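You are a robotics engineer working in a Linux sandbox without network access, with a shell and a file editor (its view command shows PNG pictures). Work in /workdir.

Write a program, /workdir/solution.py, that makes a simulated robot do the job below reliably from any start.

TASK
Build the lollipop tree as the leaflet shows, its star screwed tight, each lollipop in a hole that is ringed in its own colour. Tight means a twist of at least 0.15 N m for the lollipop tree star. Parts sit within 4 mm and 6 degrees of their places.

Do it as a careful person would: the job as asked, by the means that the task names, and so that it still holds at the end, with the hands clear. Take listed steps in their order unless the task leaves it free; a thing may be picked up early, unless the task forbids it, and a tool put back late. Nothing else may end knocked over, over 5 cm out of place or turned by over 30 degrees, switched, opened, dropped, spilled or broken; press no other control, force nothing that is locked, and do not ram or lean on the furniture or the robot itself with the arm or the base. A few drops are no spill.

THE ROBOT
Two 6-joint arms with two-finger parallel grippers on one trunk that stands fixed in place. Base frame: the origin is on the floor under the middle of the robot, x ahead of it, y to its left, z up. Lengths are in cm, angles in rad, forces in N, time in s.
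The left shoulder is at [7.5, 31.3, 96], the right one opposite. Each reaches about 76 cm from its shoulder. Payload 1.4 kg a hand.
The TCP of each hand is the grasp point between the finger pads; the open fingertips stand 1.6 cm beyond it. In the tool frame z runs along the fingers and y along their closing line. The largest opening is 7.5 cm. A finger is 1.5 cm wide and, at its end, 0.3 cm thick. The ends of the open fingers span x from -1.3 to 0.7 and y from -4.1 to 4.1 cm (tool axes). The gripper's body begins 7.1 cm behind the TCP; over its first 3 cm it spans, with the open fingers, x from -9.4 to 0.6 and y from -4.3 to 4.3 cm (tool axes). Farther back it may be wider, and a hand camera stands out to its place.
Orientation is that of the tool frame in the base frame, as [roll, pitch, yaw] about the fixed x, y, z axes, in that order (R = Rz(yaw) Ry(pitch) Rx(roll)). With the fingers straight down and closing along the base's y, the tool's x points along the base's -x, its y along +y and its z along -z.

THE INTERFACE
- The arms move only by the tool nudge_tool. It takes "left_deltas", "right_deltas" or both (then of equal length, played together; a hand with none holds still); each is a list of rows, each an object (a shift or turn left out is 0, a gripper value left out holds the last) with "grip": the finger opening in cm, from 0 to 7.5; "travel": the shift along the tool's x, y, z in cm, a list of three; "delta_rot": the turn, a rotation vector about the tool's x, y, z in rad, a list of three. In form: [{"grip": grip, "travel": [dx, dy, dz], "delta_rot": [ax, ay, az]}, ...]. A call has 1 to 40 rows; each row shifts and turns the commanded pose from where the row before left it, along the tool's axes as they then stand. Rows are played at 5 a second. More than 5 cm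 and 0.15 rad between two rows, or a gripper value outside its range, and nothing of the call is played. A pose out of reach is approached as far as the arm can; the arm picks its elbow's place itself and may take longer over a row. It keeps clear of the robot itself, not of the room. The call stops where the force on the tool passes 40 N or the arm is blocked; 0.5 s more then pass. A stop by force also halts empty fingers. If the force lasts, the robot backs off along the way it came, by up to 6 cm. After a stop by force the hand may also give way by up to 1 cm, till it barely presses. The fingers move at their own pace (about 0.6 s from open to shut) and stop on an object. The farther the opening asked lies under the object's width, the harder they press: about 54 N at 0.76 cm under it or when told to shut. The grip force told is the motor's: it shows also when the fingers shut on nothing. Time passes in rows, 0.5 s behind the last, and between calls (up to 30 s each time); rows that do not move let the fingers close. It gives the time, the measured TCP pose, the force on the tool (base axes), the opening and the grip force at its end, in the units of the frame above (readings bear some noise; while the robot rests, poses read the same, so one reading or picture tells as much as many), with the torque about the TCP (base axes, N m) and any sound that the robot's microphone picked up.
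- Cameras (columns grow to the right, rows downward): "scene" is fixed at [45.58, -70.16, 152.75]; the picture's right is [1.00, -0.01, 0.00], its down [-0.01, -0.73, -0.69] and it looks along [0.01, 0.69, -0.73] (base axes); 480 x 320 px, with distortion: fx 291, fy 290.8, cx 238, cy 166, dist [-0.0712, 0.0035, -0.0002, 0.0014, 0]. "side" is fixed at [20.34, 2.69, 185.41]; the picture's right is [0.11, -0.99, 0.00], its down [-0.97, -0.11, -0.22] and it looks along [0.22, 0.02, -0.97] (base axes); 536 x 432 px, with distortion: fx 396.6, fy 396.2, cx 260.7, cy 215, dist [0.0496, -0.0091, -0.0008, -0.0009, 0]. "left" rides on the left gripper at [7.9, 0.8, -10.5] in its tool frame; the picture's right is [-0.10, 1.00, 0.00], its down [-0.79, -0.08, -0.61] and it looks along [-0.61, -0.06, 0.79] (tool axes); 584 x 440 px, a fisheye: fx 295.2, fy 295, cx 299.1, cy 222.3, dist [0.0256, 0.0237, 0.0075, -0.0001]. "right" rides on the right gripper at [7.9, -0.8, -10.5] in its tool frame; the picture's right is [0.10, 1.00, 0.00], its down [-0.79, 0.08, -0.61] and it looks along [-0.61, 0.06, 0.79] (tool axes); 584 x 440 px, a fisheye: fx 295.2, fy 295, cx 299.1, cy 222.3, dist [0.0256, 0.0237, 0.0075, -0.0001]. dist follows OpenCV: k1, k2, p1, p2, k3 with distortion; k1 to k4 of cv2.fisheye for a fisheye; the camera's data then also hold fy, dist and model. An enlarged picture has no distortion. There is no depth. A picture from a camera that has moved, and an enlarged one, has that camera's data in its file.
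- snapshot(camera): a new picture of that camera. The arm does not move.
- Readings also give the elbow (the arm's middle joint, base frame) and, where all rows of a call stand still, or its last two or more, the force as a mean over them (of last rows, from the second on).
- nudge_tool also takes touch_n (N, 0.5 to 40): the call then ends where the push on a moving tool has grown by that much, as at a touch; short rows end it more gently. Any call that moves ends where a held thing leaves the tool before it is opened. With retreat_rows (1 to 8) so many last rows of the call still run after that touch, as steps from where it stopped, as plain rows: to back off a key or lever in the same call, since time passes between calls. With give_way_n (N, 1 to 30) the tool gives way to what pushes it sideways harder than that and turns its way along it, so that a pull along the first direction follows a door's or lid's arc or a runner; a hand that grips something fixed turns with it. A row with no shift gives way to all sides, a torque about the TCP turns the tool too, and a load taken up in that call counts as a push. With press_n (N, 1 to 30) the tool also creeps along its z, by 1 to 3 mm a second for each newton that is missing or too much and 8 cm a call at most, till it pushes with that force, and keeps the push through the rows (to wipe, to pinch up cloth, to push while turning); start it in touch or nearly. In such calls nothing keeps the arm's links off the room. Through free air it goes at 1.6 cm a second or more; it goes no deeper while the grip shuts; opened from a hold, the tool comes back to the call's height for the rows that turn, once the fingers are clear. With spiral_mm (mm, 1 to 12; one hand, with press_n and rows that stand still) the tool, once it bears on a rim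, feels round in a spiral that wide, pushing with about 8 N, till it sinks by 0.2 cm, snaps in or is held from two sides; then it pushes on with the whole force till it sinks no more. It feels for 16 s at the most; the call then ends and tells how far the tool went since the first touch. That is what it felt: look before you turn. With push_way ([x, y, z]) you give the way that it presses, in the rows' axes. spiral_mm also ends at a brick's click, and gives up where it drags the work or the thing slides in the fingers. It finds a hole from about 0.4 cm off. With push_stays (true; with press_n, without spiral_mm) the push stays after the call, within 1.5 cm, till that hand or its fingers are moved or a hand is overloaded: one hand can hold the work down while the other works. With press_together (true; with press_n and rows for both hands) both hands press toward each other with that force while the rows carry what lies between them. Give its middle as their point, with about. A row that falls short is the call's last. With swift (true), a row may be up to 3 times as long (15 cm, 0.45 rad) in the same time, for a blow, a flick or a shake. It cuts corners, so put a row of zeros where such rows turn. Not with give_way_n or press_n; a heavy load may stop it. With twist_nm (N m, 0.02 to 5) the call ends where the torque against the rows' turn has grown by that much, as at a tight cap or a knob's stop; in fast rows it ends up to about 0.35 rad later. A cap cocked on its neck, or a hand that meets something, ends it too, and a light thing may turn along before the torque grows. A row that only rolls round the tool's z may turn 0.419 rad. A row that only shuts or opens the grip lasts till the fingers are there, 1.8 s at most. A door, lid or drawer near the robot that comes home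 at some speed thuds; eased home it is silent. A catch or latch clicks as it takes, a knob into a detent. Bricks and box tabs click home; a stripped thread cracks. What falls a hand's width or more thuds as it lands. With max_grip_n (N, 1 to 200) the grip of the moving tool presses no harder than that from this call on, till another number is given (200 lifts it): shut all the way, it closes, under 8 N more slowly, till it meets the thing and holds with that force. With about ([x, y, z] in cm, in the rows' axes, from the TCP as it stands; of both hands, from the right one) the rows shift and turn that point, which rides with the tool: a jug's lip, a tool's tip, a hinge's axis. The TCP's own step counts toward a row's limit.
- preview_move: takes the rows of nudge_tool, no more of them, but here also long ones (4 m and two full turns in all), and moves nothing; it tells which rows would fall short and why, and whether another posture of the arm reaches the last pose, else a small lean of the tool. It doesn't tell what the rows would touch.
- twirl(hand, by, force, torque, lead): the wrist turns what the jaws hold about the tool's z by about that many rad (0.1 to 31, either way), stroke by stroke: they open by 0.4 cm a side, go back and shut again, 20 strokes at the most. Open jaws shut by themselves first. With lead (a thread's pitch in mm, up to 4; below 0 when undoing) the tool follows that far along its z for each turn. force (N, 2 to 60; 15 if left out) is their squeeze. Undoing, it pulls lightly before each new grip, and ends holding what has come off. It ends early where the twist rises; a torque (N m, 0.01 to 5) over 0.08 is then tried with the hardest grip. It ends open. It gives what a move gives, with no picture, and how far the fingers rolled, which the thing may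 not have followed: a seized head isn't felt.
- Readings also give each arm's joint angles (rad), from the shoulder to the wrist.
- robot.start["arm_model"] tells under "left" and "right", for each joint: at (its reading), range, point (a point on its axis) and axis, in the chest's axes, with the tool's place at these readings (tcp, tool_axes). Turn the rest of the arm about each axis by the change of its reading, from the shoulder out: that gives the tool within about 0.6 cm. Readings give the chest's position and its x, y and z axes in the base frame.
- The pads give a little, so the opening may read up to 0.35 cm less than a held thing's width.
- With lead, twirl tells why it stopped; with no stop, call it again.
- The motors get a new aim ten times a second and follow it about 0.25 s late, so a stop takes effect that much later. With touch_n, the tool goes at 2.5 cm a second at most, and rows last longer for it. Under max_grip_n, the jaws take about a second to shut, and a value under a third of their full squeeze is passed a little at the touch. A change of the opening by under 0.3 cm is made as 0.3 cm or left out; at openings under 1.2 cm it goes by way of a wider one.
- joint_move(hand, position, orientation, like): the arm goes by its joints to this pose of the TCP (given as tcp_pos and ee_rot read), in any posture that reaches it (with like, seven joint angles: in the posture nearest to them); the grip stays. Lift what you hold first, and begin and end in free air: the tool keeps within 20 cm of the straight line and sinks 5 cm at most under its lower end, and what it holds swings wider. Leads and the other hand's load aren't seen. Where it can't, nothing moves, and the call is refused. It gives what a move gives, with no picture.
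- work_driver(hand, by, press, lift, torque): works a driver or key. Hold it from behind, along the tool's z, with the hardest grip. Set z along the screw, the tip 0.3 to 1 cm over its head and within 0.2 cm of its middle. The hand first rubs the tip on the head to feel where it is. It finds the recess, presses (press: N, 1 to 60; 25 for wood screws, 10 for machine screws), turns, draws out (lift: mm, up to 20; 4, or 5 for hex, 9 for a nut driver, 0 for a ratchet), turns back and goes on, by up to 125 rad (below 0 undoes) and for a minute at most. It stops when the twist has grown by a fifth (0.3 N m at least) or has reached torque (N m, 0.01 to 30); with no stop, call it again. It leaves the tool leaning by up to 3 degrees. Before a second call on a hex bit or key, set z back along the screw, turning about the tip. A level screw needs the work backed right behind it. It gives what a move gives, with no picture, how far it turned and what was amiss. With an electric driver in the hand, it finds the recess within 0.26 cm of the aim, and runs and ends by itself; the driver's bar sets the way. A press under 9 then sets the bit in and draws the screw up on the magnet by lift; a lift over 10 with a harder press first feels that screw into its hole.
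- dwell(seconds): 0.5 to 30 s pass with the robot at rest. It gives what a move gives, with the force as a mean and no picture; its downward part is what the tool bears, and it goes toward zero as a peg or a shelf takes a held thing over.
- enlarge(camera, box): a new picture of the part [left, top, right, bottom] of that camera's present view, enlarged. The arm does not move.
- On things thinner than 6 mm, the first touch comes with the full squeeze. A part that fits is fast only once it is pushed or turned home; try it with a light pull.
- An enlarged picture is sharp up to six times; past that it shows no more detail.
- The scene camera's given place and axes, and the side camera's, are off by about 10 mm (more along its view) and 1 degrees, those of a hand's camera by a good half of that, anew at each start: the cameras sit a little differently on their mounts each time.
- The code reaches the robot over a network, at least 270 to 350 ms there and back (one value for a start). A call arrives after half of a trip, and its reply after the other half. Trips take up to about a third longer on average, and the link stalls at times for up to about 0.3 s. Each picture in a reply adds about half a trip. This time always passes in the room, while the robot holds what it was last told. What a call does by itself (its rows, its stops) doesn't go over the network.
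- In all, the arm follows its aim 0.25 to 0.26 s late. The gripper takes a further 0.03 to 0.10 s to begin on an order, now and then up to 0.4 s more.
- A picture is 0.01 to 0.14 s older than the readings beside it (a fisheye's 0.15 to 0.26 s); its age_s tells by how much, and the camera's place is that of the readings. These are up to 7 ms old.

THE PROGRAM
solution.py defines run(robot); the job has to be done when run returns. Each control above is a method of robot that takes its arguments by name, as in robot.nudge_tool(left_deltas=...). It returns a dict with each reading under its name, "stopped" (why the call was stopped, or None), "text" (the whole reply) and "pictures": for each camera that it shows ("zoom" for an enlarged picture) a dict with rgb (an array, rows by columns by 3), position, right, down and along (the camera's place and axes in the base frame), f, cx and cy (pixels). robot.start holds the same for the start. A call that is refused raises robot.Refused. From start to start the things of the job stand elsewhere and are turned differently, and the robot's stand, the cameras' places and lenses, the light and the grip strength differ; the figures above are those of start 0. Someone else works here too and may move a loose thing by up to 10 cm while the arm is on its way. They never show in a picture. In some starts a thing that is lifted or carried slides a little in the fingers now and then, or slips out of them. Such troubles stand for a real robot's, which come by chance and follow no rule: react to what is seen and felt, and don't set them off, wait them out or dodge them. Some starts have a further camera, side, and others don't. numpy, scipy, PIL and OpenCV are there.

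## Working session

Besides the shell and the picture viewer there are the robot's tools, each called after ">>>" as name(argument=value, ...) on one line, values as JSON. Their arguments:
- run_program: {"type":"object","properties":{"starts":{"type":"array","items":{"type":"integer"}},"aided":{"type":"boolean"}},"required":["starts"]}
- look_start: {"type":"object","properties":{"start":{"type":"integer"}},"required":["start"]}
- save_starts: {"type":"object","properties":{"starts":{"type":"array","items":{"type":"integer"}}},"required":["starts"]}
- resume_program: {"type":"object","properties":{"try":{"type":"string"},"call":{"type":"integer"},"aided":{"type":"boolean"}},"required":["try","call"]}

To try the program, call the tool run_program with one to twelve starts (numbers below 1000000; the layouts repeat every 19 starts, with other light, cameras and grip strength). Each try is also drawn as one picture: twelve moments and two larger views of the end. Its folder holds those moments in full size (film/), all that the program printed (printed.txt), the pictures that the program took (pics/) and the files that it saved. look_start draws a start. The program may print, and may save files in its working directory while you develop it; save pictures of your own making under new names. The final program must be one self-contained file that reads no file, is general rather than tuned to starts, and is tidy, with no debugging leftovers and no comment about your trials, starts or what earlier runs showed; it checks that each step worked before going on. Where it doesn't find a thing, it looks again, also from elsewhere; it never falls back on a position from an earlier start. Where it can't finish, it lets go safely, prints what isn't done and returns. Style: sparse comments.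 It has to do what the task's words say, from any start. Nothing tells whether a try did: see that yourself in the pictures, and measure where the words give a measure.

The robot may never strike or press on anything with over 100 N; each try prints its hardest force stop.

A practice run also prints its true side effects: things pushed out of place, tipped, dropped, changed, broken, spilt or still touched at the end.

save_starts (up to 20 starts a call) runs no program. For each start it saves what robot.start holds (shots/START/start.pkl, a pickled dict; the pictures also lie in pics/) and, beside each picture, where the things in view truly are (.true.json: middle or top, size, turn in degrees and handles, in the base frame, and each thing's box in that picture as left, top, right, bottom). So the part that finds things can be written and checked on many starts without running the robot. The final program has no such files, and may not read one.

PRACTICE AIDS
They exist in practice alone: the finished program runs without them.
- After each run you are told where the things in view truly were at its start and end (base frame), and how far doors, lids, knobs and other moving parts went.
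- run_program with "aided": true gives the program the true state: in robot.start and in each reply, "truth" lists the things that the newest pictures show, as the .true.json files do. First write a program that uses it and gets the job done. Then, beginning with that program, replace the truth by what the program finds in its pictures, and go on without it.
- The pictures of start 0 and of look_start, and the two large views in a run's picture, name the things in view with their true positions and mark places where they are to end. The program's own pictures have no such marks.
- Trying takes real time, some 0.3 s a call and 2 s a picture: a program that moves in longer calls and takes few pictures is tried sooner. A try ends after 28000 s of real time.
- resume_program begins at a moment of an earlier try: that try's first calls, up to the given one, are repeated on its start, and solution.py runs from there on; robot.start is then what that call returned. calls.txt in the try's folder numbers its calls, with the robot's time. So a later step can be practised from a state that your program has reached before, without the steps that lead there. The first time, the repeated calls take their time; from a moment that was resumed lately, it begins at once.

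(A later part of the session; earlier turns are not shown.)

```bash
cd /workdir && cat dev/p6.py dev/p7.py
```

```text
# ---------------------------------------------------------------- choosing grasps

BACK = 6.0
NEVER = 1e3
REGRASP = 16
NOTCHES = 48


class Grasp:
    """A tool pose in a part's frame that closes on the part's axis at a height, slanted from that axis.

    bother counts against taking the part this way and finish against setting it in place this way."""

    def __init__(self, zone, width, height, slant, depth, roll=0, across=-0.3, skew=0, bother=0.0, finish=NEVER):
        self.zone, self.width, self.bother, self.finish = zone, width, bother, finish
        self.point = np.array([across, 0, depth])
        self.G = pose(height * Z) @ turn(Z, np.radians(roll)) @ turn(X, np.radians(skew)) @ turn(Y, PI - np.radians(slant)) @ pose(-self.point)

    def follows(self, grasp):
        return self.zone != grasp.zone or self.zone == 'side'


def grasps_of(kind):
    steep = [s * sign for s in range(45, 136, 15) for sign in (1, -1)]
    if kind == 'lollipop':
        upright = itertools.product(range(-10, 41, 10), (-40, -30, -15, 15, 30, 40), [0.9])
        lying = itertools.product((60, 80, 100), (-30, 30), [0.85])
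        for slant, skew, depth in [*itertools.product(range(-120, 121, 10), [0], (0.5, 0.85)), *upright, *lying]:
            finish = ((slant - 12) / 30) ** 2 + (skew / 50) ** 2 + (slant < 0) if -10 <= slant <= 50 else NEVER
            yield Grasp('ball', 2.56, 0, slant, depth, across=-0.2, skew=skew, bother=depth, finish=finish)
        for height, slant, (depth, risk) in itertools.product((2.8, 3.4, 4.2, 5.2, 6.2), steep, ((0.6, 0.2), (0.95, 0.9), (1.2, 3))):
            yield Grasp('stick', 2 * STICK, -height, slant, depth, bother=risk + 0.2 * abs(height - 4.2) + abs(abs(slant) - 90) / 60)
    if kind == 'trunk':
        for slant in range(-100, 101, 10):
            yield Grasp('shaft', SQUARE, 9.4, slant, 0.3, finish=((slant - 35) / 30) ** 2 if 0 <= slant <= 70 else NEVER)
        for height, slant, roll, depth in itertools.product((2.5, 4), steep, range(0, 90, 15), (0.3, 0.7)):
            yield Grasp('body', 3.0, height, slant, depth, roll, bother=depth + 0.2 * abs(height - 4) + abs(abs(slant) - 90) / 60)
        for slant, roll in itertools.product(steep, range(0, 90, 15)):
            yield Grasp('rod', 0.6, 12.7, slant, 0.5, roll, bother=3, finish=2 + (slant / 50) ** 2 if 0 < slant < 80 else NEVER)
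    if kind == 'tier':
        for slant, roll in itertools.product(range(0, 51, 10), range(0, 90, 10)):
            yield Grasp('hub', 3.3, DISC + 0.1 + 0.5 * np.sin(np.radians(slant)), slant, 1.6, roll, 0.1, finish=((slant - 10) / 20) ** 2)
    if kind == 'bead':
        for slant, height in itertools.product(range(-170, 181, 10), (0.9, 1.3, 1.7)):
            yield Grasp('side', 2.8, height, slant, 0.7, bother=abs(height - 1.5), finish=((slant - 20) / 30) ** 2 if 0 <= slant <= 70 else NEVER)
    if kind == 'star':
        for slant in range(-100, 101, 10):
            yield Grasp('plate', 1.12, 3.9 + 0.2 * (10 < slant < 80), slant, 0.7, finish=((slant - 50) / 50) ** 2 if 0 <= slant <= 90 else NEVER)
        for slant, roll, depth in itertools.product(steep, range(0, 180, 15), (0.5, 0.9)):
            yield Grasp('hub', 2.65, 0.75, slant, depth, roll, 0, bother=depth + abs(abs(slant) - 90) / 60,
                        finish=1 + (slant / 90) ** 2 if 50 < slant < 100 else NEVER)


def suits(grasp, kind):
    """Whether the hand gets there without meeting the rest of the part."""
    shut, coming = spheres(grasp.G, hand(grasp.width + 0.16)), spheres(grasp.G @ pose(-np.arange(0.5, BACK)[:, None] * Z), hand(grasp.width + 0.6))
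    return min(gaps(shut, SOLIDS[kind]).min(), gaps(coming, SOLIDS[kind]).min()) > -0.02


GRASPS = {kind: [g for g in grasps_of(kind) if suits(g, kind)] for kind in SHAPES}
SYMMETRY = {'lollipop': 24, 'trunk': 4, 'tier': 4, 'bead': 24, 'star': 2}
ENTRY = {'lollipop': -TIP, 'trunk': -PEG, 'tier': 0, 'bead': 0, 'star': 0}
SUNK = {'lollipop': 1.5, 'trunk': PEG, 'tier': SHAFT - BODY, 'bead': ROD - BODY - HUB, 'star': 0}
RISE = {'lollipop': 3.0, 'trunk': 3.0, 'tier': 8.0, 'bead': 4.8, 'star': 2.2}


def spins(count):
    return turn(Z, np.arange(count) * 2 * PI / count)


def pinch(gap):
    """The cost of a narrow gap."""
    return np.where(gap > -0.1, 5 * np.exp(-np.maximum(gap, -0.1) / 0.25) + 0.5 * np.exp(-np.abs(gap)), NEVER)


def strain(q):
    """The cost of a posture near the joints' limits or the stretched arm."""
    room = leeway(q)
    return np.where(room > 0.03, 2 * np.exp(-np.abs(room) / 0.08) + 2 * np.exp(-(np.nan_to_num(q[..., 2]) - 0.24).clip(0) / 0.15), NEVER)


def sweeps(cost):
    """From costs for each notch of a full turn, how many notches the hand can go on clockwise from each."""
    return np.cumprod([np.roll(cost < 2.5, k, -2) for k in range(32)], 0).sum(0) - 1


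def padded(balls):
    return balls * [1, 1, 1, 1.25] + [0, 0, 0, 0.12]


def crowding(arm, hold, width, G, widths):
    """The cost of a second hand taking a part at each of G while the first has it in a hold."""
    first = padded(np.vstack([spheres(hold @ pose(-back * Z), arm.gripper(width + 1.2)) for back in (0, 2.5, 5)]))
    gap = np.zeros(len(G))
    for width in set(widths):
        second = spheres(G[widths == width] @ pose(-np.array([0, 3])[:, None, None] * Z), padded(arm.gripper(width + 1.6)))
        gap[widths == width] = gaps(second, [], first).min((0, 2))
    return pinch(gap / 2 - 0.1)


class Planner(Table):
    passing = {}

    def awkwardness(self, kind):
        """For each grasp, how hard it is to hand the part on from it."""
        if kind not in self.passing:
            grasps, costs = GRASPS[kind], []
            for grasp in grasps:
                others = [g for g in grasps if g.follows(grasp)]
                others = self.random.choice([g for g in others if g.finish < 2] or others or grasps, 60)
                G = self.random.choice(spins(SYMMETRY[kind]), 60) @ np.array([g.G for g in others])
                costs.append(np.sort(crowding(self.arms[0], grasp.G, grasp.width, G, np.array([g.width for g in others])))[1])
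            self.passing[kind] = 3 + 2 * np.array(costs)
        return self.passing[kind]

    def trial(self, arm, T, stages, skip, give=0.0):
        """The cost of tool poses, each tried in stages: a shift in the room, a step back and an opening.

        give is how far the hand may count on being pushed aside at the end of its way."""
        paths = [arm.ik(pose(shift) @ T @ pose(-back * Z)) for shift, back, _ in stages]
        cost = np.max([strain(q) for q in paths], 0)
        gap = np.full(cost.shape, FAR)
        for q, (shift, back, width) in zip(paths, stages):
            alive = (cost < NEVER) & (gap > -0.1)
            more = give * max(1 - (back + norm(shift)) / 2, 0)
            gap[alive] = np.minimum(gap[alive], self.clearance(arm, q[alive], width, skip, None, alone=True) + more)
        return cost + pinch(gap)

    def settings(self, arm, thing, holds, width, places):
        """Tool poses that set the thing in each place, for each hold and each way round, and their costs."""
        T = np.asarray(places)[:, None, None] @ spins(4 if SYMMETRY[thing.kind] == 4 else NOTCHES)[:, None] @ np.asarray(holds)
        rise, loose = RISE[thing.kind], width + 0.8
        stages = [(0 * Z, back, loose) for back in (0, 1.5, 3, 5)] + [(z * Z, 0, width) for z in (rise / 2, rise)]
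        cost = self.trial(arm, T, stages, [thing])
        alive = cost < NEVER
        entry = carry(T @ inv(np.asarray(holds)), [(ENTRY[thing.kind] + SUNK[thing.kind] + 0.9) * Z])[alive]
        line = entry + (at(T[alive] @ arm.eye)[:, None] + Z - entry) * np.linspace(0.15, 0.9, 12)[:, None]
        cost[alive] += 3 * np.clip(1 - gaps(np.pad(line, ((0, 0), (0, 0), (0, 1))), self.solids([thing])).min(-1) / 0.7, 0, 1)
        if thing.kind == 'star':
            cost += 4 * (1 - sweeps(cost).clip(0, 18) / 18)
        return T, cost

    def outlook(self, thing, places):
        """For each arm and grasp, the cost of getting the thing into a place from there."""
        grasps = GRASPS[thing.kind]
        last = [k for k, g in enumerate(grasps) if g.finish < NEVER]
        costs = {arm: np.full(len(grasps), NEVER) for arm in self.arms}
        for arm in self.arms:
            for width in {grasps[k].width for k in last}:
                alike = [k for k in last if grasps[k].width == width]
                cost = self.settings(arm, thing, [grasps[k].G for k in alike], width, places)[1]
                costs[arm][alike] = 1.5 * cost.min((0, 1)) + [grasps[k].finish for k in alike]
        passing = np.array([[g.bother if g.follows(held) else NEVER for g in grasps] for held in grasps]) + self.awkwardness(thing.kind)[:, None]
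        for arm in self.arms * 2:
            costs[arm] = np.minimum(costs[arm], (passing + costs[self.other(arm)]).min(1))
        return {arm: np.minimum(cost, min(c.min() for c in costs.values()) + REGRASP) for arm, cost in costs.items()}

    def best_pick(self, thing, outlook):
        """Cost, arm, grasp, its pose on the thing and the opening for the best way to pick the thing up."""
        grasps = GRASPS[thing.kind]
        G = spins(SYMMETRY[thing.kind])[:, None] @ np.array([g.G for g in grasps])
        T = thing.T @ G
        widths = np.array([g.width for g in grasps])
        best = (NEVER, None, None, None, None)
        for (spare, give), arm, width in itertools.product(((1.6, 0), (0.8, 0), (0.8, 0.7)), self.arms, set(widths)):
            base = outlook[arm] + [g.bother for g in grasps] + pinch(np.array(spare / 2)) + 0.5 * (1 + axis(T)[..., 2]) + 22 * give
            for failed in thing.failures:
                base = base + 8 * np.exp(-(norm(T - failed).sum(-1) / 1.5) ** 2)
            chosen = np.argwhere((widths == width) & (base < best[0]) & (axis(T)[..., 2] < -0.1))
            stages = [(0 * Z, back, width + spare) for back in (0, 1, 2, 3.5)] + [(0 * Z, BACK, 5), (4 * Z, 0, width)]
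            if len(chosen):
                cost = base[tuple(chosen.T)] + self.trial(arm, T[tuple(chosen.T)], stages, [thing], give)
                spin, k = chosen[np.argmin(cost)]
                if cost.min() < best[0]:
                    best = (cost.min(), arm, grasps[k], G[spin, k], width + spare)
        return best

    def best_meeting(self, giver, outlook, limit):
        """The giver's joint angles, and the taker's grasp with its pose on the thing, for handing the load over; or None."""
        thing, taker = giver.load, self.other(giver)
        grasps = GRASPS[thing.kind]
        G = spins(SYMMETRY[thing.kind])[:, None] @ np.array([g.G for g in grasps])
        cost = np.tile(outlook[taker] + [g.bother if g.follows(giver.grasp) else NEVER for g in grasps], (len(G), 1))
        alive = cost < min(cost.min() + 4, limit)
        cost[~alive] = NEVER
        cost[alive] += crowding(giver, giver.hold, giver.width, G[alive], np.array([g.width for g in grasps])[alive.nonzero()[1]])
        options = np.argwhere(cost < min(cost.min() + 2.5, NEVER))
        if cost.min() > limit:
            return None

        count = 30000
        spots = carry(self.mat, self.random.uniform([-8, -24, 7], [12, 24, 26], (count, 3)))
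        tools = pose(spots, Rotation.from_quat(self.random.normal(size=(count, 4))).as_matrix())
        q = giver.ik(tools)
        keep = np.flatnonzero((strain(q) < 1) & (axis(tools)[:, 2] < 0.3))[:1500]
        keep = keep[self.clearance(giver, q[keep], alone=True) > 2.5]
        pairs = np.repeat(keep, 60)
        spin, k = options[self.random.integers(len(options), size=len(pairs))].T
        T = tools[pairs] @ inv(giver.hold) @ G[spin, k]
        total = (cost[spin, k] + strain(q[pairs]) + strain(taker.ik(T)) + 0.08 * (spots[pairs, 2] - self.floor)
                 + 0.3 * np.abs(q[pairs] - giver.q).max(1) + 1.0 * (norm(spots[pairs, :2] - self.base[:2, 3]) < 13))
        LOG('   meeting', len(options), cost.min(), len(keep), (total < NEVER).sum(), total.min()) if OFF == '2' else 0  #D
        for n in np.argsort(total)[:min(400, (total < NEVER).sum())]:
            path = taker.ik(T[n] @ pose(-np.array([0, 3, BACK])[:, None] * Z))
            away = giver.ik(tools[pairs[n]] @ pose(-np.array([0, 5])[:, None] * Z))
            if strain(np.r_[path, away]).max() < 1.5 and self.clearance(giver, away, alone=True).min() > 2:
                if self.clearance(taker, path, 5, alone=True).min() > 2 and self.apart(giver, away, taker, path, grasps[k[n]].width + 1.6):
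                    return q[pairs[n]], grasps[k[n]], G[spin[n], k[n]]
        return None

    @staticmethod
    def apart(giver, away, taker, path, width):
        first, second = giver.body(away)[0].reshape(-1, 4), taker.body(path, width)[0].reshape(-1, 4)
        return gaps(padded(first), [], padded(second)).min() > 0


# ---------------------------------------------------------------- handling

SQUEEZE = {'lollipop': 35, 'trunk': 200, 'tier': 200, 'bead': 35, 'star': 35}
LEAN = {'lollipop': [1.43], 'trunk': [PI / 2], 'tier': [0], 'bead': [0, PI], 'star': [0, 1.79]}


def best_of(views, pieces, guesses, spread, pivot):
    return max((fit(views, pieces, T, spread, pivot=pivot) for T in guesses), key=lambda result: result[1])


class Hands(Planner):
    def sight(self, arm, thing, more=np.zeros((0, 3)), margin=2.2):
        view = arm.zoom(np.r_[carry(thing.T, FILLING[thing.kind][:, :3]), more], margin)
        other = self.other(arm)
        view.others = other.body(other.q)[0]
        return view

    def spot(self, arm, thing, views, doubt=1.0, pieces=None):
        """Corrects a thing's pose from a new picture, which joins the views; False if it isn't there."""
        views.append(self.sight(arm, thing))
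        pieces, pivot = pieces or thing.pieces, pose(MIDDLE[thing.kind] * Z)
        spread = doubt * np.array([0.25, 0.25, 0.25, 0.06, 0.06, 0.1 if SYMMETRY[thing.kind] < 5 else 1e-3])
        rolls = [0, 0.5, -0.5] if thing.kind == 'trunk' and len(views) == 1 else [0]
        T, quality = best_of(views, pieces, thing.T @ turn(Z, rolls), spread, pivot)
        if quality < 0.45:
            del views[:-1]
            shifts = carry(frame(0 * Z, thing.middle - at(views[0].T)), circle(7, 0.8))
            T, quality = best_of(views, pieces, [T, *pose(shifts) @ thing.T], spread, pivot)
        LOG('   spot', thing.name, at(T) - at(thing.T), np.degrees(rotvec(T @ inv(thing.T))), 'q', quality); SHOT(views[-1], 'spot', (pieces, T))  #D
        if quality > 0.35:
            thing.T = T
        return quality > 0.35

    def check_hold(self, arm, view=None):
        """Measures how the load sits in the hand."""
        thing = arm.load
        view = view or self.sight(arm, thing)
        expected, pivot = view.tool @ inv(arm.hold), arm.hold @ pose(arm.grasp.point)
        spread = [0.2, 0.1, 0.2, 0.08, 0.15, 0.08]
        T, quality = best_of([view], thing.pieces, [expected], spread, pivot)
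        if quality < 0.45:
            view = self.sight(arm, thing, margin=4.5)
            swung = expected @ pivot @ turn(Y, [0.25, -0.25, 0.5, -0.5, 0.8, -0.8]) @ inv(pivot)
            slid = pose(0.8 * np.array([Z, -Z, axis(T), -axis(T)])) @ expected
            other, better = best_of([view], thing.pieces, [*swung, *slid], spread, pivot)
            if better > quality + 0.08:
                T, quality = other, better
        LOG('   hold', thing.name, at(inv(view.tool) @ T), axis(inv(view.tool) @ T), 'moved', at(inv(view.tool) @ T) - at(inv(arm.hold)), np.degrees(angle(axis(T), axis(expected))), 'q', quality); SHOT(view, 'hold', (thing.pieces, T))  #D
        if quality < 0.25:
            raise Lost(thing)
        arm.hold = inv(T) @ view.tool
        thing.T = arm.T @ inv(arm.hold)

    def take(self, arm, thing, grasp, G, opening, views):
        """Closes the hand, which stands back from the grasp, on the thing."""
        near = G @ pose(-2.5 * Z)
        roomy = self.clearance(arm, arm.ik(thing.T @ near), 4, [thing]) > 0.4
        arm.slide(arm.bias @ thing.T @ near, 6, width=max(opening, 4 * roomy))
        if not self.spot(arm, thing, views, 0.5):
            return False
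        bias = arm.settle(thing.T @ near, grasp.point, 0.15, 3)
        arm.grip(opening)
        arm.slide(bias @ thing.T @ G, 3)
        arm.settle(thing.T @ G, grasp.point, 0.12, 2)
        LOG('   take', arm.name, grasp.zone, 'off', at(inv(thing.T @ G) @ arm.T), np.degrees(rotvec(inv(thing.T @ G) @ arm.T)))  #D
        return self.close(arm, thing, grasp, G, opening)

    def close(self, arm, thing, grasp, G, opening):
        hold = G @ pose(at(inv(thing.T @ G) @ arm.T) * [1, 0, 1])
        width = arm.grip(0, SQUEEZE[thing.kind])
        LOG('   width', width, grasp.width, arm.robot.last[arm.name + '_finger_force'])  #D
        if not max(grasp.width - 0.45, EMPTY) < width < grasp.width + 0.35:
            arm.grip(max(opening, width + 0.4))
            arm.back_off(BACK)
            return False
        if thing.holder:
            thing.holder.load = None
        thing.holder, arm.load, arm.grasp, arm.hold, arm.held_width = arm, thing, grasp, hold, width
        return True

    def let_go(self, arm, spare, back=5.0):
        if arm.load:
            arm.load.holder, arm.load = None, None
        arm.grip(max(arm.width + spare, 1.3))
        arm.back_off(back)

    def pick(self, thing, outlook):
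        for _ in range(4):
            cost, arm, grasp, G, opening = self.best_pick(thing, outlook)
            if cost >= NEVER:
                raise Trouble(f'the {thing.name} is out of reach')
            LOG('pick', thing.name, cost, arm.name, grasp.zone, at(thing.T), 'axis in tool', axis(inv(G)), opening, arm.robot.clock)  #D
            self.park(self.other(arm))
            planned, views = thing.T @ G, []
            if not self.reach(arm, arm.ik(planned @ pose(-BACK * Z)), 5.0):
                thing.failures.append(planned)
                continue
            if not self.spot(arm, thing, views):
                thing.failures.append(planned)
                raise Lost(thing)
            change = inv(planned) @ thing.T @ G
            if norm(at(change)) < 0.5 and norm(rotvec(change)) < 0.1:
                thing.failures.append(planned)
                if self.take(arm, thing, grasp, G, opening, views):
                    arm.slide(pose(4 * Z) @ arm.fk(arm.aim), 4)
                    return self.check_hold(arm)
        raise Trouble(f'the {thing.name} was missed')

    def hand_over(self, giver, q, grasp, G):
        thing, taker = giver.load, self.other(giver)
        LOG('hand over', thing.name, 'to', taker.name, grasp.zone, 'axis in tool', axis(inv(G)), at(giver.fk(q)), giver.robot.clock)  #D
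        self.park(taker)
        self.go(giver, q)
        self.check_hold(giver)
        self.go(taker, taker.ik(thing.T @ G @ pose(-BACK * Z)), 5.0)
        views = []
        if not (self.spot(taker, thing, views) and self.take(taker, thing, grasp, G, grasp.width + 1.6, views)):
            raise Trouble(f'the {thing.name} was not passed on')
        self.let_go(giver, 1.2)
        self.check_hold(taker)
        self.park(giver)

    def set_aside(self, arm, outlook=None):
        """Lays the load on a free part of the mat, if an outlook is given where it is best taken up again."""
        thing, count = arm.load, 8000
        corner, filling = np.r_[self.mat_size - 4.5, 0], FILLING[thing.kind]
        rolls = self.random.choice(spins(SYMMETRY[thing.kind]), count)
        P = turn(Z, self.random.uniform(-PI, PI, count)) @ turn(X, self.random.choice(LEAN[thing.kind], count)) @ rolls
        lowest = (carry(P, filling[:, :3])[..., 2] - filling[:, 3]).min(1)
        P = self.mat @ pose(self.random.uniform(-corner, corner, (count, 3)) + (0.15 - lowest)[:, None] * Z) @ P
        P = P[(strain(arm.ik(P @ arm.hold)) < 2) & (axis(P @ arm.hold)[:, 2] < -0.2)]
        balls = spheres(P, filling)
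        room = np.minimum(gaps(balls, [s for s in self.solids() if s not in self.fixtures[:2]]).min(1),
                          (self.mat_size - np.abs(carry(inv(self.mat), balls[..., :3])[..., :2])).min((1, 2)) - 1)
        stages = [(0 * Z, back, arm.width + 1) for back in (0, 2.5, 5)] + [(4 * Z, 0, arm.width)]
        cost = self.trial(arm, P @ arm.hold, stages, [thing], 0.3) + pinch(room / 3) + 0.02 * norm(at(P) - at(thing.T))
        best = np.argsort(cost)[:min(8, (cost < NEVER).sum())]
        for k in best if outlook else ():
            cost[k] += min(self.best_pick(Thing(thing.kind, P[k]), outlook)[0], 50)
        self.park(self.other(arm))
        for k in sorted(best, key=cost.__getitem__):
            LOG('set aside', thing.name, at(P[k]), axis(P[k]), cost[k])  #D
            if self.reach(arm, arm.ik(pose(4 * Z) @ P[k] @ arm.hold)):
                arm.slide(arm.bias @ P[k] @ arm.hold, 3)
                thing.failures = []
                return self.let_go(arm, 1.0)
        raise Trouble(f'there is no room for the {thing.name}')

    def best_setting(self, arm, place):
        """Cost and tool pose for setting the load in its place as it is held."""
        T, cost = (a[0, :, 0] for a in self.settings(arm, arm.load, [arm.hold], arm.width, [place]))
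        cost = cost + 0.1 * np.nan_to_num(np.abs(arm.ik(T) - arm.q).max(-1))
        return cost.min(), T[np.argmin(cost)]

    def bring(self, thing, place, outlook):
        """Gets the thing into a hand that can set it in its place; gives the tool's pose there."""
        least = min(cost.min() for cost in outlook.values())
        for step in range(7):
            if not thing.holder:
                self.pick(thing, outlook)
            arm = thing.holder
            cost, T = self.best_setting(arm, place)
            LOG('setting', cost, arm.grasp.finish, 'least', least)  #D
            if 1.5 * cost + arm.grasp.finish < least + 7 + 2 * step:
                return T
            meeting = self.best_meeting(arm, outlook, least + REGRASP)
            if meeting:
                self.hand_over(arm, *meeting)
            else:
                self.set_aside(arm, outlook)
        raise Trouble(f'the {thing.name} cannot be turned the right way')
```

```bash
cd /workdir && cat dev/p8.py dev/p8a.py dev/p9.py dev/e8.py dev/e9.py
```

```text
# ---------------------------------------------------------------- joining

class Joint:
    """Leads an arm's load to a mouth: a hole's rim or a peg's top, with z up."""

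    def __init__(self, arm, mouth):
        self.arm, self.thing = arm, arm.load
        self.entry = pose(ENTRY[self.thing.kind] * Z)
        self.bias = at(arm.bias)
        self.face(mouth)

    def face(self, mouth):
        M = inv(mouth) @ self.thing.T
        yaw = np.arctan2(M[1, 0] - M[0, 1], M[0, 0] + M[1, 1])
        self.mouth = mouth @ turn(Z, yaw - wrap(yaw, PI / 2) * (SYMMETRY[self.thing.kind] == 4))

    @property
    def tip(self):
        return at(inv(self.mouth) @ self.thing.T @ self.entry)

    def tool(self, point, tilt=0 * Z):
        return self.mouth @ pose(point) @ turn(tilt) @ inv(self.entry) @ self.arm.hold

    def move(self, point, tilt=0 * Z, speed=2.5, **options):
        self.arm.slide(pose(self.bias) @ self.tool(point, tilt), speed, **options)
        LOG('      to', np.array(point), 'tip', self.tip, 'tilt', np.degrees(rotvec(inv(self.mouth) @ self.thing.T)), 'F', self.arm.force)  #D
        return self.tip

    def correct(self, miss, share):
        self.bias = self.bias - share * self.mouth[:3, :3] @ miss

    def hover(self, point, tilt=0 * Z, within=0.12, tries=3):
        for _ in range(tries):
            miss = self.move(point, tilt) - point
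            if norm(miss[:2]) < within and abs(miss[2]) < 0.25:
                break
            self.correct(miss, 0.6)

    def drop_in(self, offset):
        """Tries to slip the load's tip in by lowering it straight."""
        for _ in range(3):
            self.hover(offset + 0.4 * Z, tries=2)
            tip = self.move(offset - 0.8 * Z, speed=1.5)
            if tip[2] < -0.4:
                return True
            self.correct((tip - offset) * [1, 1, 0], 0.5)
        return False

    def dip(self, corner):
        return np.cross(Z, unit(corner)) * (0.18 if self.thing.kind == 'trunk' else -0.15)

    def corner_in(self, corner, offset):
        """Dips one corner of a square joint in, slides it home along the diagonal and straightens up."""
        tilt = self.dip(corner)
        self.hover(offset - 0.25 * corner + 0.85 * Z, tilt, 0.15, 2)
        self.move(offset - 0.25 * corner - 0.5 * Z, tilt, 1.5)
        self.move(offset + 0.45 * corner - 0.7 * Z, tilt, 1.2)
        self.move(offset + 0.1 * corner - 1.2 * Z, speed=1.5)
        return self.tip[2] < -0.55

    def push_home(self):
        """Pushes the load down, rocking it if it sticks."""
        depth = SUNK[self.thing.kind]
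        for tilt in [0 * Z, *circle(4, 0.035), 0 * Z]:
            tip = self.move(-(depth + 0.9) * Z, tilt)
            if tip[2] < 0.4 - depth:
                self.move([*tip[:2], tip[2] - 0.2])
                return True
        return False


class Fitter(Hands):
    def marks(self, upper):
        """What can be seen of the tree's base or of its upper part, in the base's frame."""
        if not upper:
            return ring_pieces(BASE_HOLES, self.ring_colours)
        return ring_pieces(TIER_HOLES + BODY * Z, ['pink'] * 4) + [('steel', tube(0.3, ROD - 0.9, ROD, 12))]

    def line_up(self, joint, mouth, height):
        """Hovers over a mouth, given in the base's frame, and measures both the load and the tree."""
        arm, upper = joint.arm, mouth[2] > 0 and joint.thing.kind != 'tier'
        joint.move(height * Z, speed=4)
        marks = self.marks(upper)
        near = np.array([points.mean(0) for _, points in marks])
        view = self.sight(arm, joint.thing, carry(self.base, near[norm((near - mouth)[:, :2]) < 9.5]), 1.5)
        before = arm.hold
        self.check_hold(arm, view)
        if norm(rotvec(inv(before) @ arm.hold)) > 0.2:
            raise Trouble(f'the {joint.thing.name} has turned in the hand')
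        spread = [0.25, 0.25, 0.12, 0.025, 0.025, 0.05] if upper else [0.25, 0.25, 0.12, 0.008, 0.008, 0.015]
        tree, quality = fit([view], marks, self.base, spread, pivot=pose(mouth * [1, 1, 0]))
        LOG('   tree', carry(tree, [mouth])[0] - carry(self.base, [mouth])[0], np.degrees(rotvec(tree @ inv(self.base))), 'q', quality); SHOT(view, 'tree', (marks, tree), (arm.load.pieces, arm.load.T))  #D
        if quality < 0.2:
            raise Shifted('the tree is not where it was')
        joint.face(tree @ pose(mouth))

    def enter(self, joint, mouth, offset):
        """Tries once to push the load home."""
        arm, kind = joint.arm, joint.thing.kind
        lead = (ROD - SHAFT) * (kind == 'tier')
        self.line_up(joint, mouth, lead + 0.9)
        if SYMMETRY[kind] == 4:
            if lead:
                joint.hover((lead + 0.5) * Z)
            corners = brick([-1, 1], [-1, 1], [0])
            tools = np.array([joint.tool(0 * Z, joint.dip(corner)) for corner in corners])
            cost = self.trial(arm, tools, [(0 * Z, 0, arm.width), (Z, 0, arm.width)], [joint.thing])
            entered = joint.corner_in(corners[np.argmin(cost + self.random.uniform(0, 0.5, 4))], offset)
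        else:
            entered = joint.drop_in(offset)
        return entered and (kind == 'star' or joint.push_home())

    def seat(self, arm, mouth, T):
        """Joins the load, still held, to the tree; T is the tool's pose when it is home."""
        thing = arm.load
        self.park(self.other(arm))
        self.go(arm, arm.ik(pose(RISE[thing.kind] * Z) @ T))
        joint = Joint(arm, self.base @ pose(mouth))
        try:
            for offset in [0 * Z, 0 * Z, *self.random.permutation(circle(3, 0.2, start=self.random.uniform(0, PI)))]:
                if self.enter(joint, mouth, offset):
                    return joint
            raise Trouble(f'the {thing.name} does not go in')
        except Trouble:
            arm.slide(pose(max(RISE[thing.kind] - SUNK[thing.kind] - joint.tip[2], 0.5) * Z) @ arm.fk(arm.aim))
            raise

    def leave(self, joint):
        """Lets go of a part that is home and sees that it stays there."""
        arm, thing = joint.arm, joint.thing
        self.let_go(arm, 0.8)
        thing.T = home = joint.mouth @ pose(-(SUNK[thing.kind] + ENTRY[thing.kind]) * Z)
        seen = self.spot(arm, thing, [], pieces=thing.pieces[:2] if thing.kind == 'lollipop' else None)
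        off = thing.middle - carry(home, [MIDDLE[thing.kind] * Z])[0]
        LOG('   left', off, axis(thing.T), TRUTH(arm.robot, thing), arm.robot.clock)  #D
        if not seen or norm(off) > 1.3:
            raise Lost(thing)


# ---------------------------------------------------------------- the star

PLATE = [g for g in GRASPS['star'] if g.zone == 'plate' and g.finish < NEVER]
NOTCH = 2 * PI / NOTCHES
TIGHT = 0.27


class Turner(Fitter):
    def best_stroke(self, star):
        """Arm, grasp, its pose on the star and the number of notches for the next clockwise stroke."""
        T = star.T @ spins(NOTCHES)[:, None] @ np.array([g.G for g in PLATE])
        stages = [(0 * Z, 0, 2.7), (0 * Z, 2.5, 4), (0 * Z, BACK, 5)]
        reach = sweeps(np.array([self.trial(arm, T, stages, [star]) for arm in self.arms]))
        onward = reach.max((0, 2))
        onward = np.maximum(onward, np.roll(onward, NOTCHES // 2))
        options = [(n + 0.8 * min(onward[spin - n + d] for d in (-1, 0, 1)) - 2 * PLATE[k].finish, a, k, spin, n)
                   for a, k, spin in itertools.product((0, 1), range(len(PLATE)), (0, NOTCHES // 2)) for n in range(1, reach[a, spin, k] + 1)]
        if not options:
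            raise Trouble('the star is out of reach')
        _, a, k, spin, n = max(options)
        return self.arms[a], PLATE[k], spins(NOTCHES)[spin] @ PLATE[k].G, n

    def stroke(self, arm, notches):
        """Turns the held star clockwise and lets it go; gives the twist beyond the arm's friction if that is tight, else 0."""
        star = arm.load
        start = pose(-0.2 * Z) @ arm.bias @ star.T
        turned, firm = 0.0, []
        while turned < notches - 0.1 and len(firm) < 6 and (len(firm) < 2 or np.mean(firm[-2:]) < TIGHT):
            steps = turned + np.linspace(0, 0.4 if firm else min(3, notches - turned), 2 if firm else 4)[1:]
            path = arm.ik(start @ turn(Z, -steps * NOTCH) @ arm.hold)
            if leeway(path).min() < 0:
                break
            arm.play(list(path), **({} if firm else {'twist_nm': 0.18}))
            turned = steps[-1] if not arm.stopped else max(turned + 0.3, -rotvec(inv(start) @ star.T)[2] / NOTCH)
            net = arm.torque[2] - np.median(arm.idle_twist)
            firm = firm + [net] if net > 0.15 or (arm.stopped and not firm) else []
            LOG('      turn', turned * 7.5, 'w', arm.width, 'M', arm.torque[2], 'net', net) if firm else 0  #D
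            if not firm:
                arm.idle_twist.append(arm.torque[2])
        self.let_go(arm, 1.8)
        twist_felt = np.mean(firm[-2:]) if len(firm) > 1 else 0
        return twist_felt if twist_felt >= TIGHT or len(firm) == 6 else 0

    def tighten(self, star):
        """Screws the star down, the hands taking turns."""
        for _ in range(40):
            arm, grasp, G, notches = self.best_stroke(star)
            self.park(self.other(arm))
            self.go(arm, arm.ik(star.T @ G @ pose(-BACK * Z)), 4.0)
            if not self.spot(arm, star, [], 2):
                raise Lost(star)
            LOG('stroke', arm.name, notches, at(inv(self.base) @ star.T), arm.robot.clock)  #D
            arm.slide(arm.bias @ star.T @ G, 6)
            if self.close(arm, star, grasp, G, 4.0) and self.stroke(arm, notches):
                return
        raise Trouble('the star does not get tight')

    def screw(self, arm):
        """Starts the star, which the arm holds on the rod, on its thread and screws it tight."""
        star = arm.load
        T = star.T @ turn(Z, -np.arange(1, 13) * NOTCH) @ arm.hold
        self.stroke(arm, np.cumprod(self.trial(arm, T, [(0 * Z, 0, arm.width + 1.8), (0 * Z, 5, arm.width + 1.8)], [star]) < 4).sum())
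        self.tighten(star)


# ---------------------------------------------------------------- the job

class Slot:
    """A place on the tree: what belongs there, its mouth in the base's frame, and the thing that fills it."""

    def __init__(self, label, mouth):
        self.label, self.mouth, self.thing = label, mouth, None
        self.kind = 'lollipop' if label in SWEETS else label
        self.home = pose(mouth - (SUNK[self.kind] + ENTRY[self.kind]) * Z)


class Job(Turner):
    def __init__(self, robot):
        super().__init__(robot)
        self.refused, self.slots, self.last_seen = robot.Refused, [], {}

    def build(self):
        self.survey()
        self.assemble()

    def assemble(self):
        core = [Slot('trunk', 0 * Z), Slot('tier', SHAFT * Z), Slot('bead', ROD * Z), Slot('star', ROD * Z)]
        lower = sorted(map(Slot, self.ring_colours, BASE_HOLES), key=lambda slot: -slot.mouth[0])
        upper = sorted([Slot('pink', hole + BODY * Z) for hole in TIER_HOLES], key=lambda slot: -slot.mouth[0])
        self.slots = core + lower + upper
        for slot in core:
            if not any(self.fill(slot) for _ in range(2)):
                return
        self.refind_base()
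        for _ in range(2):
            for group in lower, upper:
                for limit in 18, NEVER, NEVER:
                    for slot in group:
                        self.fill(slot, limit)
            self.inspect(lower + upper)
            if all(slot.thing for slot in self.slots):
                return

    def fill(self, slot, limit=NEVER):
        """Fills a slot, unless picking a thing for it costs more than the limit."""
        thing = None
        for _ in range(0 if slot.thing else 5):
            try:
                place = self.base @ slot.home
                if not (thing and thing.holder):
                    loose = self.loose(slot.label)
                    outlook = self.outlook(loose[0], [place]) if loose else None
                    costs = [self.best_pick(t, outlook)[0] for t in loose]
                    if min(costs, default=NEVER) >= limit:
                        break
                    thing = loose[np.argmin(costs)]
                self.mount(thing, slot, self.bring(thing, place, outlook))
                break
            except (Trouble, self.refused) as trouble:
                self.recover(trouble)
        self.empty_hands()
        LOG('FILLED' if slot.thing else 'OPEN', slot.label, slot.mouth, self.arms[0].robot.clock); SAVE(f'at{CALLS[0]}', (self,))  #D
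        return bool(slot.thing)

    def mount(self, thing, slot, T):
        arm = thing.holder
        joint = self.seat(arm, slot.mouth, T)
        if thing.kind == 'star':
            self.screw(arm)
        else:
            self.leave(joint)
            thing.T = self.base @ slot.home
        slot.thing, thing.placed = thing, True

    def recover(self, trouble):
        LOG('TROUBLE', repr(trouble))  #D
        try:
            if isinstance(trouble, Lost):
                self.forget(trouble.thing)
            elif isinstance(trouble, Shifted):
                self.refind_base()
        except (Trouble, self.refused) as further:
            LOG('FURTHER', repr(further))  #D
            pass

    def forget(self, thing):
        arm = thing.holder
        if arm and arm.width > EMPTY:
            self.set_aside(arm)
        elif arm:
            arm.load, thing.holder = None, None
        self.last_seen[thing.label] = thing.middle, thing.failures
        self.things.remove(thing)

    def empty_hands(self):
        for arm in self.arms:
            for _ in range(3):
                try:
                    if arm.load:
                        self.set_aside(arm)
                except (Trouble, self.refused) as trouble:
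                    self.recover(trouble)

    def loose(self, label):
        """The things with this label that are still to be placed; missing ones are looked for."""
        known = lambda: [t for t in self.things if t.label == label]
        middle, failures = self.last_seen.pop(label, (None, []))
        areas = [(pose([*middle[:2], self.floor + 2]), 10, 4)] if middle is not None else []
        sides = sorted((-1, 1), key=lambda side: -side * (middle[1] if areas else 1))
        areas += [(self.mat @ pose([3, 24 * side, 2]), 22, 8) for side in sides]
        views = []
        for centre, half, count in areas:
            if len(known()) >= WANTED[label]:
                break
            arm = self.arms[int(centre[1, 3] < self.base[1, 3])]
            self.park(self.other(arm))
            self.cover(arm, level_grid(centre, (-min(half, 18), min(half, 18) + 1), (-half, half + 1), 2.5).reshape(-1, 3), count, views)
            for thing in self.find(label, list(views)):
                LOG('   found', thing.name, at(thing.T), axis(thing.T))  #D
                if len(known()) < WANTED[label] and all(norm(thing.middle - t.middle) > 2 for t in known()) and not self.on_tree(thing):
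                    thing.failures = failures
                    self.things.append(thing)
        return [t for t in known() if not t.placed]

    def on_tree(self, thing):
        return any(solid.distance(thing.middle) < 0.6 for t in self.things if t.placed for solid in solids_of(t))

    def refind_base(self):
        """Finds the base anew from its rings; what is on it moves along."""
        views = []
        for arm in self.arms:
            self.park(self.other(arm))
            self.cover(arm, carry(self.base, BASE_HOLES), 2, views, 32)
        marks = [(view.on_level(px, self.base[2, 3]), hole) for view in views for px, hue, _ in ring_marks(view, 31) if view.ray(px)[2] < -0.4
                 for hole, colour in zip(BASE_HOLES, self.ring_colours) if hue[colour] < min(hue.values()) + 0.1]
        if len(marks) < 12:
            raise Trouble('the base is not in sight')
        points, holes = map(np.array, zip(*marks))
        turns = pose(R=self.base[:3, :3]) @ turn(Z, np.arange(-1.55, 1.55, 0.03))
        middles = points - carry(turns, holes)
        votes = np.array([np.maximum(0.8 - cdist(m, m), 0).sum(1) for m in middles])
        k, n = np.unravel_index(votes.argmax(), votes.shape)
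        base, count = fit_rings(views, pose(middles[k, n]) @ turns[k], BASE_HOLES, [1, 1, 0.05, 0.002, 0.002, 0.1], (1.0, 0.6, 0.4))
        LOG('   base', at(inv(self.base) @ base), np.degrees(rotvec(inv(self.base) @ base)), count)  #D
        if count < 6:
            raise Trouble('the base is not in sight')
        for thing in self.things:
            if thing.placed:
                thing.T = base @ inv(self.base) @ thing.T
        self.base = base

    def inspect(self, slots):
        """Looks the lollipops over and opens the slots of those that are gone."""
        views, filled = [], [slot for slot in slots if slot.thing]
        for arm in self.arms * 2:
            unseen = [at(slot.thing.T) for slot in filled if len(slot.thing.showing(views)) < 2]
            if unseen:
                self.park(self.other(arm))
                self.cover(arm, np.array(unseen), 2, views)
        for slot in filled:
            if len(slot.thing.showing(views)) < 2:
                LOG('GONE', slot.label, slot.mouth)  #D
                self.forget(slot.thing)
                slot.thing = None

    def withdraw(self):
        self.empty_hands()
        for arm in self.arms * 2:
            try:
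                self.park(arm, strict=False)
            except (Trouble, self.refused):
                pass
        missing = [slot.label for slot in self.slots if not slot.thing]
        print('Not done:', ', '.join(missing) or 'the whole tree') if missing or not self.slots else print('The lollipop tree is built.')
def run(robot):
    t=REVIVE(f'/workdir/st/{SET(robot)}.pkl',robot,Job);t.refused,t.slots,t.last_seen=robot.Refused,[],{}
    t.stand=Room(robot).stand
    try: t.assemble()
    finally: t.withdraw()
def SET(robot): return int(os.getcwd().split('start')[-1])%19


def run(robot):
    robot = Spy(robot)  #D
    job = Job(robot)
    try:
        job.build()
    except (Trouble, robot.Refused) as trouble:
        print('Stopped:', trouble)
    job.withdraw()
```

```bash
cd /workdir && cat lg.sh; ls runs/028_start4 | head -20; for s in 4 3 1; do echo "== $s"; grep -E "turn |stroke" runs/028_start$s/log.txt | tail -9 | cut -c1-110; done; grep -E " left \[" runs/028_start4/log.txt | cut -c1-150
```

```text
#!/bin/bash
# lg.sh RUN a b
awk -v a=$2 -v b=$3 '$1>=a && $1<=b' runs/$1/log.txt | cut -c1-${4:-190} | sed 's/  */ /g; s/\[ /[/g'
at1071.pkl
at1122.pkl
at126.pkl
at1359.pkl
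at1426.pkl
at173.pkl
at1734.pkl
at1864.pkl
at1909.pkl
at1943.pkl
at1999.pkl
at2245.pkl
at2310.pkl
at2365.pkl
at399.pkl
at408.pkl
at449.pkl
at590.pkl
at746.pkl
at768.pkl
== 4
355 stroke right 15 [ 0.11 -0.01 13.59] 721.0
367 stroke left 9 [ 0.13 -0.03 13.48] 744.4
377 stroke right 15 [ 0.04 -0.15 13.48] 766.1
389 stroke left 9 [ 0.15 -0.   13.42] 790.0
393       turn 45.0 w 1.17 M 0.27 net 0.2
394       turn 48.0 w 1.17 M 0.32 net 0.25
395       turn 51.0 w 1.17 M 0.27 net 0.2
396       turn 54.0 w 1.17 M 0.33 net 0.26
397       turn 57.0 w 1.17 M 0.38 net 0.31
== 3
359 stroke right 15 [-0.03 -0.02 13.59] 698.2
371 stroke left 9 [ 0.17 -0.05 13.46] 723.2
381 stroke right 15 [-0.06 -0.   13.54] 745.0
393 stroke left 10 [ 0.15 -0.03 13.41] 770.0
404 stroke right 14 [-0.05  0.03 13.47] 793.1
409       turn 67.5 w 1.15 M 0.29 net 0.19
410       turn 70.5 w 1.15 M 0.37 net 0.27
411       turn 73.5 w 1.15 M 0.36 net 0.26
412       turn 76.5 w 1.15 M 0.43 net 0.33
== 1
419 stroke left 11 [ 0.13  0.02 13.59] 815.0
430 stroke right 13 [-0.    0.11 13.62] 838.1
442 stroke left 11 [ 0.11  0.05 13.55] 860.9
453 stroke right 14 [ 0.02  0.06 13.52] 884.4
465 stroke left 10 [ 0.14 -0.02 13.47] 908.4
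476 stroke right 14 [ 0.01  0.11 13.5 ] 932.1
481       turn 64.9 w 1.15 M 0.08 net -0.01
482       turn 67.9 w 1.15 M 0.41 net 0.32
483       turn 70.9 w 1.15 M 0.44 net 0.35
99    left [ 0.21 -0.04  0.01] [-0.03  0.    1.  ] ([48.5, 2.0, 83.6], 0, -90.0) 216.0
126    left [-0.08 -0.06  0.13] [-0.  0.  1.] ([48.5, 2.0, 86.5], 0, 180.0) 262.1
173    left [-0.09 -0.1   0.04] [-0. -0.  1.] ([48.6, 2.0, 89.4], 0, -159.0) 352.3
449    left [-0.23  0.01 -0.35] [-0.  0.  1.] ([55.2, 7.2, 80.0], 7, -145.0) 901.2
590    left [ 0.14 -0.1   0.15] [-0. -0.  1.] ([55.8, -3.2, 80.0], 2, -55.0) 1101.6
746    left [0. 0. 0.] [ 0. -0.  1.] ([53.3, 6.0, 78.5], 90, -23.0) 1325.7
768    left [-0.39 -0.23 -0.22] [-0. -0.  1.] ([50.8, -6.5, 80.0], 6, -47.0) 1362.0
807    left [ 0.28 -0.48 -0.02] [-0. -0.  1.] ([46.0, 10.1, 80.0], 6, -148.0) 1427.2
904    left [-0.2  -0.48 -0.02] [-0.  0.  1.] ([41.5, 6.8, 80.0], 7, 57.0) 1625.8
1071    left [-0.04 -0.01 -0.16] [-0. -0.  1.] ([41.6, -3.0, 80.0], 5, 83.0) 1864.8
1122    left [-0.16 -0.09 -0.25] [-0. -0.  1.] ([39.4, 2.0, 80.0], 5, -174.0) 1959.2
1426    left [-0.4  -0.16 -0.37] [-0. -0.  1.] ([50.9, 10.2, 80.0], 7, 74.0) 2487.4
1734    left [-0.1  -0.36  0.3 ] [-0. -0.  1.] ([45.9, -6.8, 80.0], 7, -42.0) 2926.7
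1909    left [-0.16 -0.02 -0.25] [-0.01  0.    1.  ] ([51.3, 5.3, 89.7], 7, -78.0) 3201.4
1943    left [-0.3   0.22 -0.31] [ 0. -0.  1.] ([51.1, 5.4, 89.7], 8, -74.0) 3250.4
1999    left [0.13 0.08 0.15] [-0. -0.  1.] ([45.1, 5.2, 89.7], 3, -83.0) 3345.5
2245    left [-0.06  0.19 -0.  ] [-0.  0.  1.] ([45.7, -1.3, 89.7], 5, 107.0) 3693.9
```

```bash
cd /workdir && cat t.py; cat tl.py | head -60; tail -30 runs/028_start4/printed.txt | cut -c1-200
```

```text
from tl import *
for f in ['028_start4/dbg/0462_hold','028_start4/dbg/0465_tree','028_start4/dbg/0468_tree','028_start4/dbg/0473_tree','028_start4/dbg/0494_tree','028_start3/dbg/0502_hold']:
    v,_=LOAD('runs/'+f+'.pkl');print(f,v.q,v.arm.aim,v.arm.error[:6]*57)
import pickle
s=pickle.load(open(glob.glob('shots/*/start.pkl')[0],'rb'));print(s.keys());print(s['arm_model']['left']['range'],s['left_joint angles'])
a=Arm(type('R',(),{'start':s}),'left');print(a.motors.round(4).tolist());print(s['text'][:600])
import os,glob,sys;os.environ['OFF']='1';exec(open('lib.py').read())
from PIL import Image
BX={0:48,1:43,2:53,3:48,4:48,5:43,6:38,7:48,8:38,9:43,10:38,11:43,13:48,14:48,15:48,16:43,17:43,18:43}
def nominal(s): s%=19;return np.array([BX[s],{2:-3}.get(s,7 if s in(1,3,5,6,7,14,17,18) else 2),77.2])
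def tdir(x):
    t,y=np.radians([x['tilt'],x['yaw']]);return np.array([np.sin(t)*np.cos(y),np.sin(t)*np.sin(y),np.cos(t)])
SETS=[0,1,2,5,9,10,11,14,17]
def ortho(vs,z,xs,ys,img=lambda v:v.smooth):
    P=np.stack([*np.meshgrid(xs,ys,indexing='ij'),np.full((len(xs),len(ys)),z)],-1)
    L=[]
    for a in {v.arm for v in vs}:
        own=[v for v in vs if v.arm is a]
        free=ndimage.binary_erosion(np.max([v.rgb.mean(-1) for v in own],0)>.5*a.white.mean(),iterations=3).astype(np.float32)
        for v in own:
            px=v.project(P);o=v.sample(img(v),px);o[(v.sample(free,px)<.99)|(v.ray(px)[...,2]>-.5)]=np.nan;L.append(o)
    return np.array(L)
def draw(v,pieces,T,im=None,reach=.1,s=1):
    if im is None: im=cv2.resize(v.rgb,None,fx=s,fy=s)
    p,n,px,w=edges(v,pieces,T,reach)
    for a,b in zip(v.project(carry(T,p)),w):
        cv2.circle(im,tuple(int(round((c+.5)*s-.5)) for c in a),1,(0,255,0) if b>.25 else (255,0,0),-1)
    return im
def mont(ims,n,name='a.png',size=None):
    if size: ims=[cv2.resize(i,size,interpolation=cv2.INTER_AREA) for i in ims]
    ims=list(ims)+[np.zeros_like(ims[0])]*(-len(ims)%n)
    Image.fromarray(np.vstack([np.hstack(ims[k:k+n]) for k in range(0,len(ims),n)])).save(name)
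def tri(vs,pxs):
    D=[v.ray(np.array(p,float)) for v,p in zip(vs,pxs)];M=[np.eye(3)-np.outer(d,d) for d in D]
    return np.linalg.solve(sum(M),sum(m@at(v.T) for m,v in zip(M,vs)))
def getset(s):
    A,V,tr,T=LOAD(f'cal/cal{s}.pkl');vs=[v for t,v in V if t!='tips']
    for v in vs:v.place()
    return A,vs,tr,T,T@pose(-nominal(s)-[.7,0,0])
def check(things,tr,W):
    tr=list(tr)
    for t in things:
        if t is None: print('  MISSING');continue
        T=inv(W)@t.T;c=at(T)+axis(T)*{'lollipop':-3.1,'trunk':6.4,'tier':1.55,'bead':1.3,'star':2.7}[t.kind]
        m=[x for x in tr if t.name.split()[0] in x['name'] and norm(c-x['centre'])<4]
        e=c-m[0]['centre'] if m else None;tl=np.degrees(angle(axis(T),Z))
        if m: tr.remove(m[0])
        if e is None or norm(e)>.8 or abs(tl-m[0]['tilt'])>8 or getattr(t,'quality',1)<.35: print('  ',t.name,c,'err',e,'tilt',round(tl),m and m[0]['tilt'],'q',round(getattr(t,'quality',1),2),getattr(t,'n',''))
    print('  unmatched',[(x['name'],x['centre']) for x in tr])
import warnings;warnings.filterwarnings('ignore')
ALL=[s for s in range(19) if os.path.exists(f'sv/{s}.pkl')]
def getsv(s):
    t,tr=LOAD(f'sv/{s}.pkl');return t,tr,t.base@pose(-nominal(s)-[.7,0,0])
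PAL=np.array([(220,30,30),(255,140,0),(0,180,0),(30,60,255),(140,50,200),(255,150,200),(0,200,200),(255,255,0),(170,120,50),(220,190,140),(255,255,255),(90,110,130),(140,140,140),(30,30,30),(90,50,10),(0,0,0)],np.uint8)
def crop(v,p,r,im=None,n=200):
    E=frame(at(v.T),p-at(v.T),axis(v.T,0));d=norm(p-at(v.T));g=np.linspace(-r,r,n)
    px=v.project(carry(E,np.stack([*np.meshgrid(g,g),np.full((n,n),d)],-1)))
    return v.sample(v.rgb if im is None else im,px)
def nearest(vs,p,k):
    ok=[v for v in vs if v.sample(unhidden(v),v.project(p[None]))[0]>.5 and (p-at(v.T))@axis(v.T)>0]
    return sorted(ok,key=lambda v:norm(at(v.T)-p))[:k]
def tpos(tr,W,name): return [carry(W,[x['centre']])[0] for x in tr if name in x['name']]

def getst(s):
    t,tr=LOAD(f'st/{s}.pkl');t.__class__=globals().get('Job',Turner);level=t.arms[0].shoulder[2]
    t.stand[0]=block((-30, -44, level - 16), (17.7, 44, level - 6))
Not done: red
```

```bash
cd /workdir && ls runs/028_start4 | grep -v "^at"; ls runs/028_start4/pics | tail -4; python - <<'E'
import pickle,glob
for f in sorted(glob.glob('shots/*/start.pkl'))[:6]:
    import json,os
    d=os.path.dirname(f)
    g=glob.glob(d+'/pics/*scene*.true.json')
    if g:
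        tr=json.load(open(g[0]))
        tr=tr if isinstance(tr,list) else list(tr.values())[0]
        print(d,[(x.get('tilt'),x['centre'][2]) for x in tr if 'loll' in x['name']])
print(tr[3])
E
```

```text
calls.txt
dbg
film
film.png
log.txt
pics
printed.txt
solution.py
survey.pkl
988_zoom.json
988_zoom.png
998_zoom.json
998_zoom.pngTraceback (most recent call last):
  File "<stdin>", line 9, in <module>
TypeError: 'float' object is not iterable
```

```bash
cd /workdir && python - <<'E'
import pickle,glob,json,os
for f in sorted(glob.glob('shots/*/start.pkl'))[:8]:
    d=os.path.dirname(f)
    g=glob.glob(d+'/pics/*scene*.true.json')
    tr=json.load(open(g[0]))
    k=[k for k in tr if isinstance(tr[k],list) and tr[k] and isinstance(tr[k][0],dict)][0]
    print(d,[(x.get('tilt'),x['centre'][2]) for x in tr[k] if 'loll' in x['name']])
print(tr.keys(),tr[k][3])
E
ls runs/028_start4/film
```

```text
shots/0 [(90, 76.4), (0, 76.4), (0, 76.2), (81, 74.9), (2, 79.3), (2, 79.3), (90, 76.2), (90, 76.2), (74, 75.4), (90, 76.2), (90, 76.2), (90, 76.2), (90, 76.2), (2, 79.3), (90, 75.3), (2, 79.3)]
shots/1 [(0, 82.0), (0, 76.4), (0, 76.2), (90, 76.2), (2, 79.3), (2, 79.3), (90, 76.2), (90, 76.2), (81, 74.9), (90, 76.2), (2, 79.3), (90, 75.3), (90, 76.2), (90, 75.3), (90, 76.2), (2, 79.3)]
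shots/10 [(0, 82.9), (8, 76.4), (0, 76.2), (90, 76.2), (2, 79.3), (90, 75.3), (2, 79.3), (2, 79.3), (90, 76.2), (90, 76.2), (2, 79.3), (90, 76.2), (90, 76.2), (2, 79.3), (2, 79.3), (2, 79.3)]
shots/11 [(84, 77.2), (0, 76.4), (0, 76.2), (90, 75.3), (90, 76.2), (2, 79.3), (81, 75.8), (2, 79.3), (90, 76.2), (99, 76.7), (90, 76.2), (81, 75.8), (90, 76.2), (2, 79.3), (2, 79.3), (2, 79.3)]
shots/13 [(0, 82.9), (0, 76.4), (0, 76.2), (90, 76.2), (2, 79.3), (90, 76.2), (90, 76.2), (90, 76.2), (90, 75.3), (90, 76.2), (90, 75.3), (2, 79.3), (90, 75.3), (2, 79.3), (90, 76.2), (2, 79.3)]
shots/14 [(90, 76.4), (0, 76.4), (0, 76.2), (90, 75.3), (2, 79.3), (2, 79.3), (90, 75.3), (90, 76.2), (90, 75.3), (90, 76.2), (90, 76.2), (90, 76.2), (90, 76.2), (2, 79.3), (90, 76.2), (2, 79.3)]
shots/15 [(90, 76.3), (0, 76.4), (0, 76.2), (90, 76.2), (2, 79.3), (90, 76.2), (90, 75.3), (2, 79.3), (90, 76.2), (90, 75.3), (90, 76.2), (2, 79.3), (90, 76.2), (2, 79.3), (90, 76.2), (2, 79.3)]
shots/16 [(0, 83.0), (0, 76.4), (0, 76.2), (90, 76.2), (2, 79.3), (90, 76.2), (90, 75.3), (2, 79.3), (90, 75.3), (2, 79.3), (90, 76.2), (90, 75.3), (90, 76.2), (2, 79.3), (90, 76.2), (2, 79.3)]
dict_keys(['time_s', 'things']) {'name': 'red ball lollipop', 'centre': [45.7, 42.0, 76.2], 'size': [2.7, 2.6, 8.8], 'yaw': -23.0, 'tilt': 90, 'foot_top_z': [74.9, 77.5], 'box': [268, 94, 279, 106]}
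00_0s.png
01_94s.png
02_148s.png
03_364s.png
04_690s.png
05_1049s.png
06_1294s.png
07_1765s.png
08_2411s.png
09_3130s.png
10_3468s.png
11_3975s.png
```

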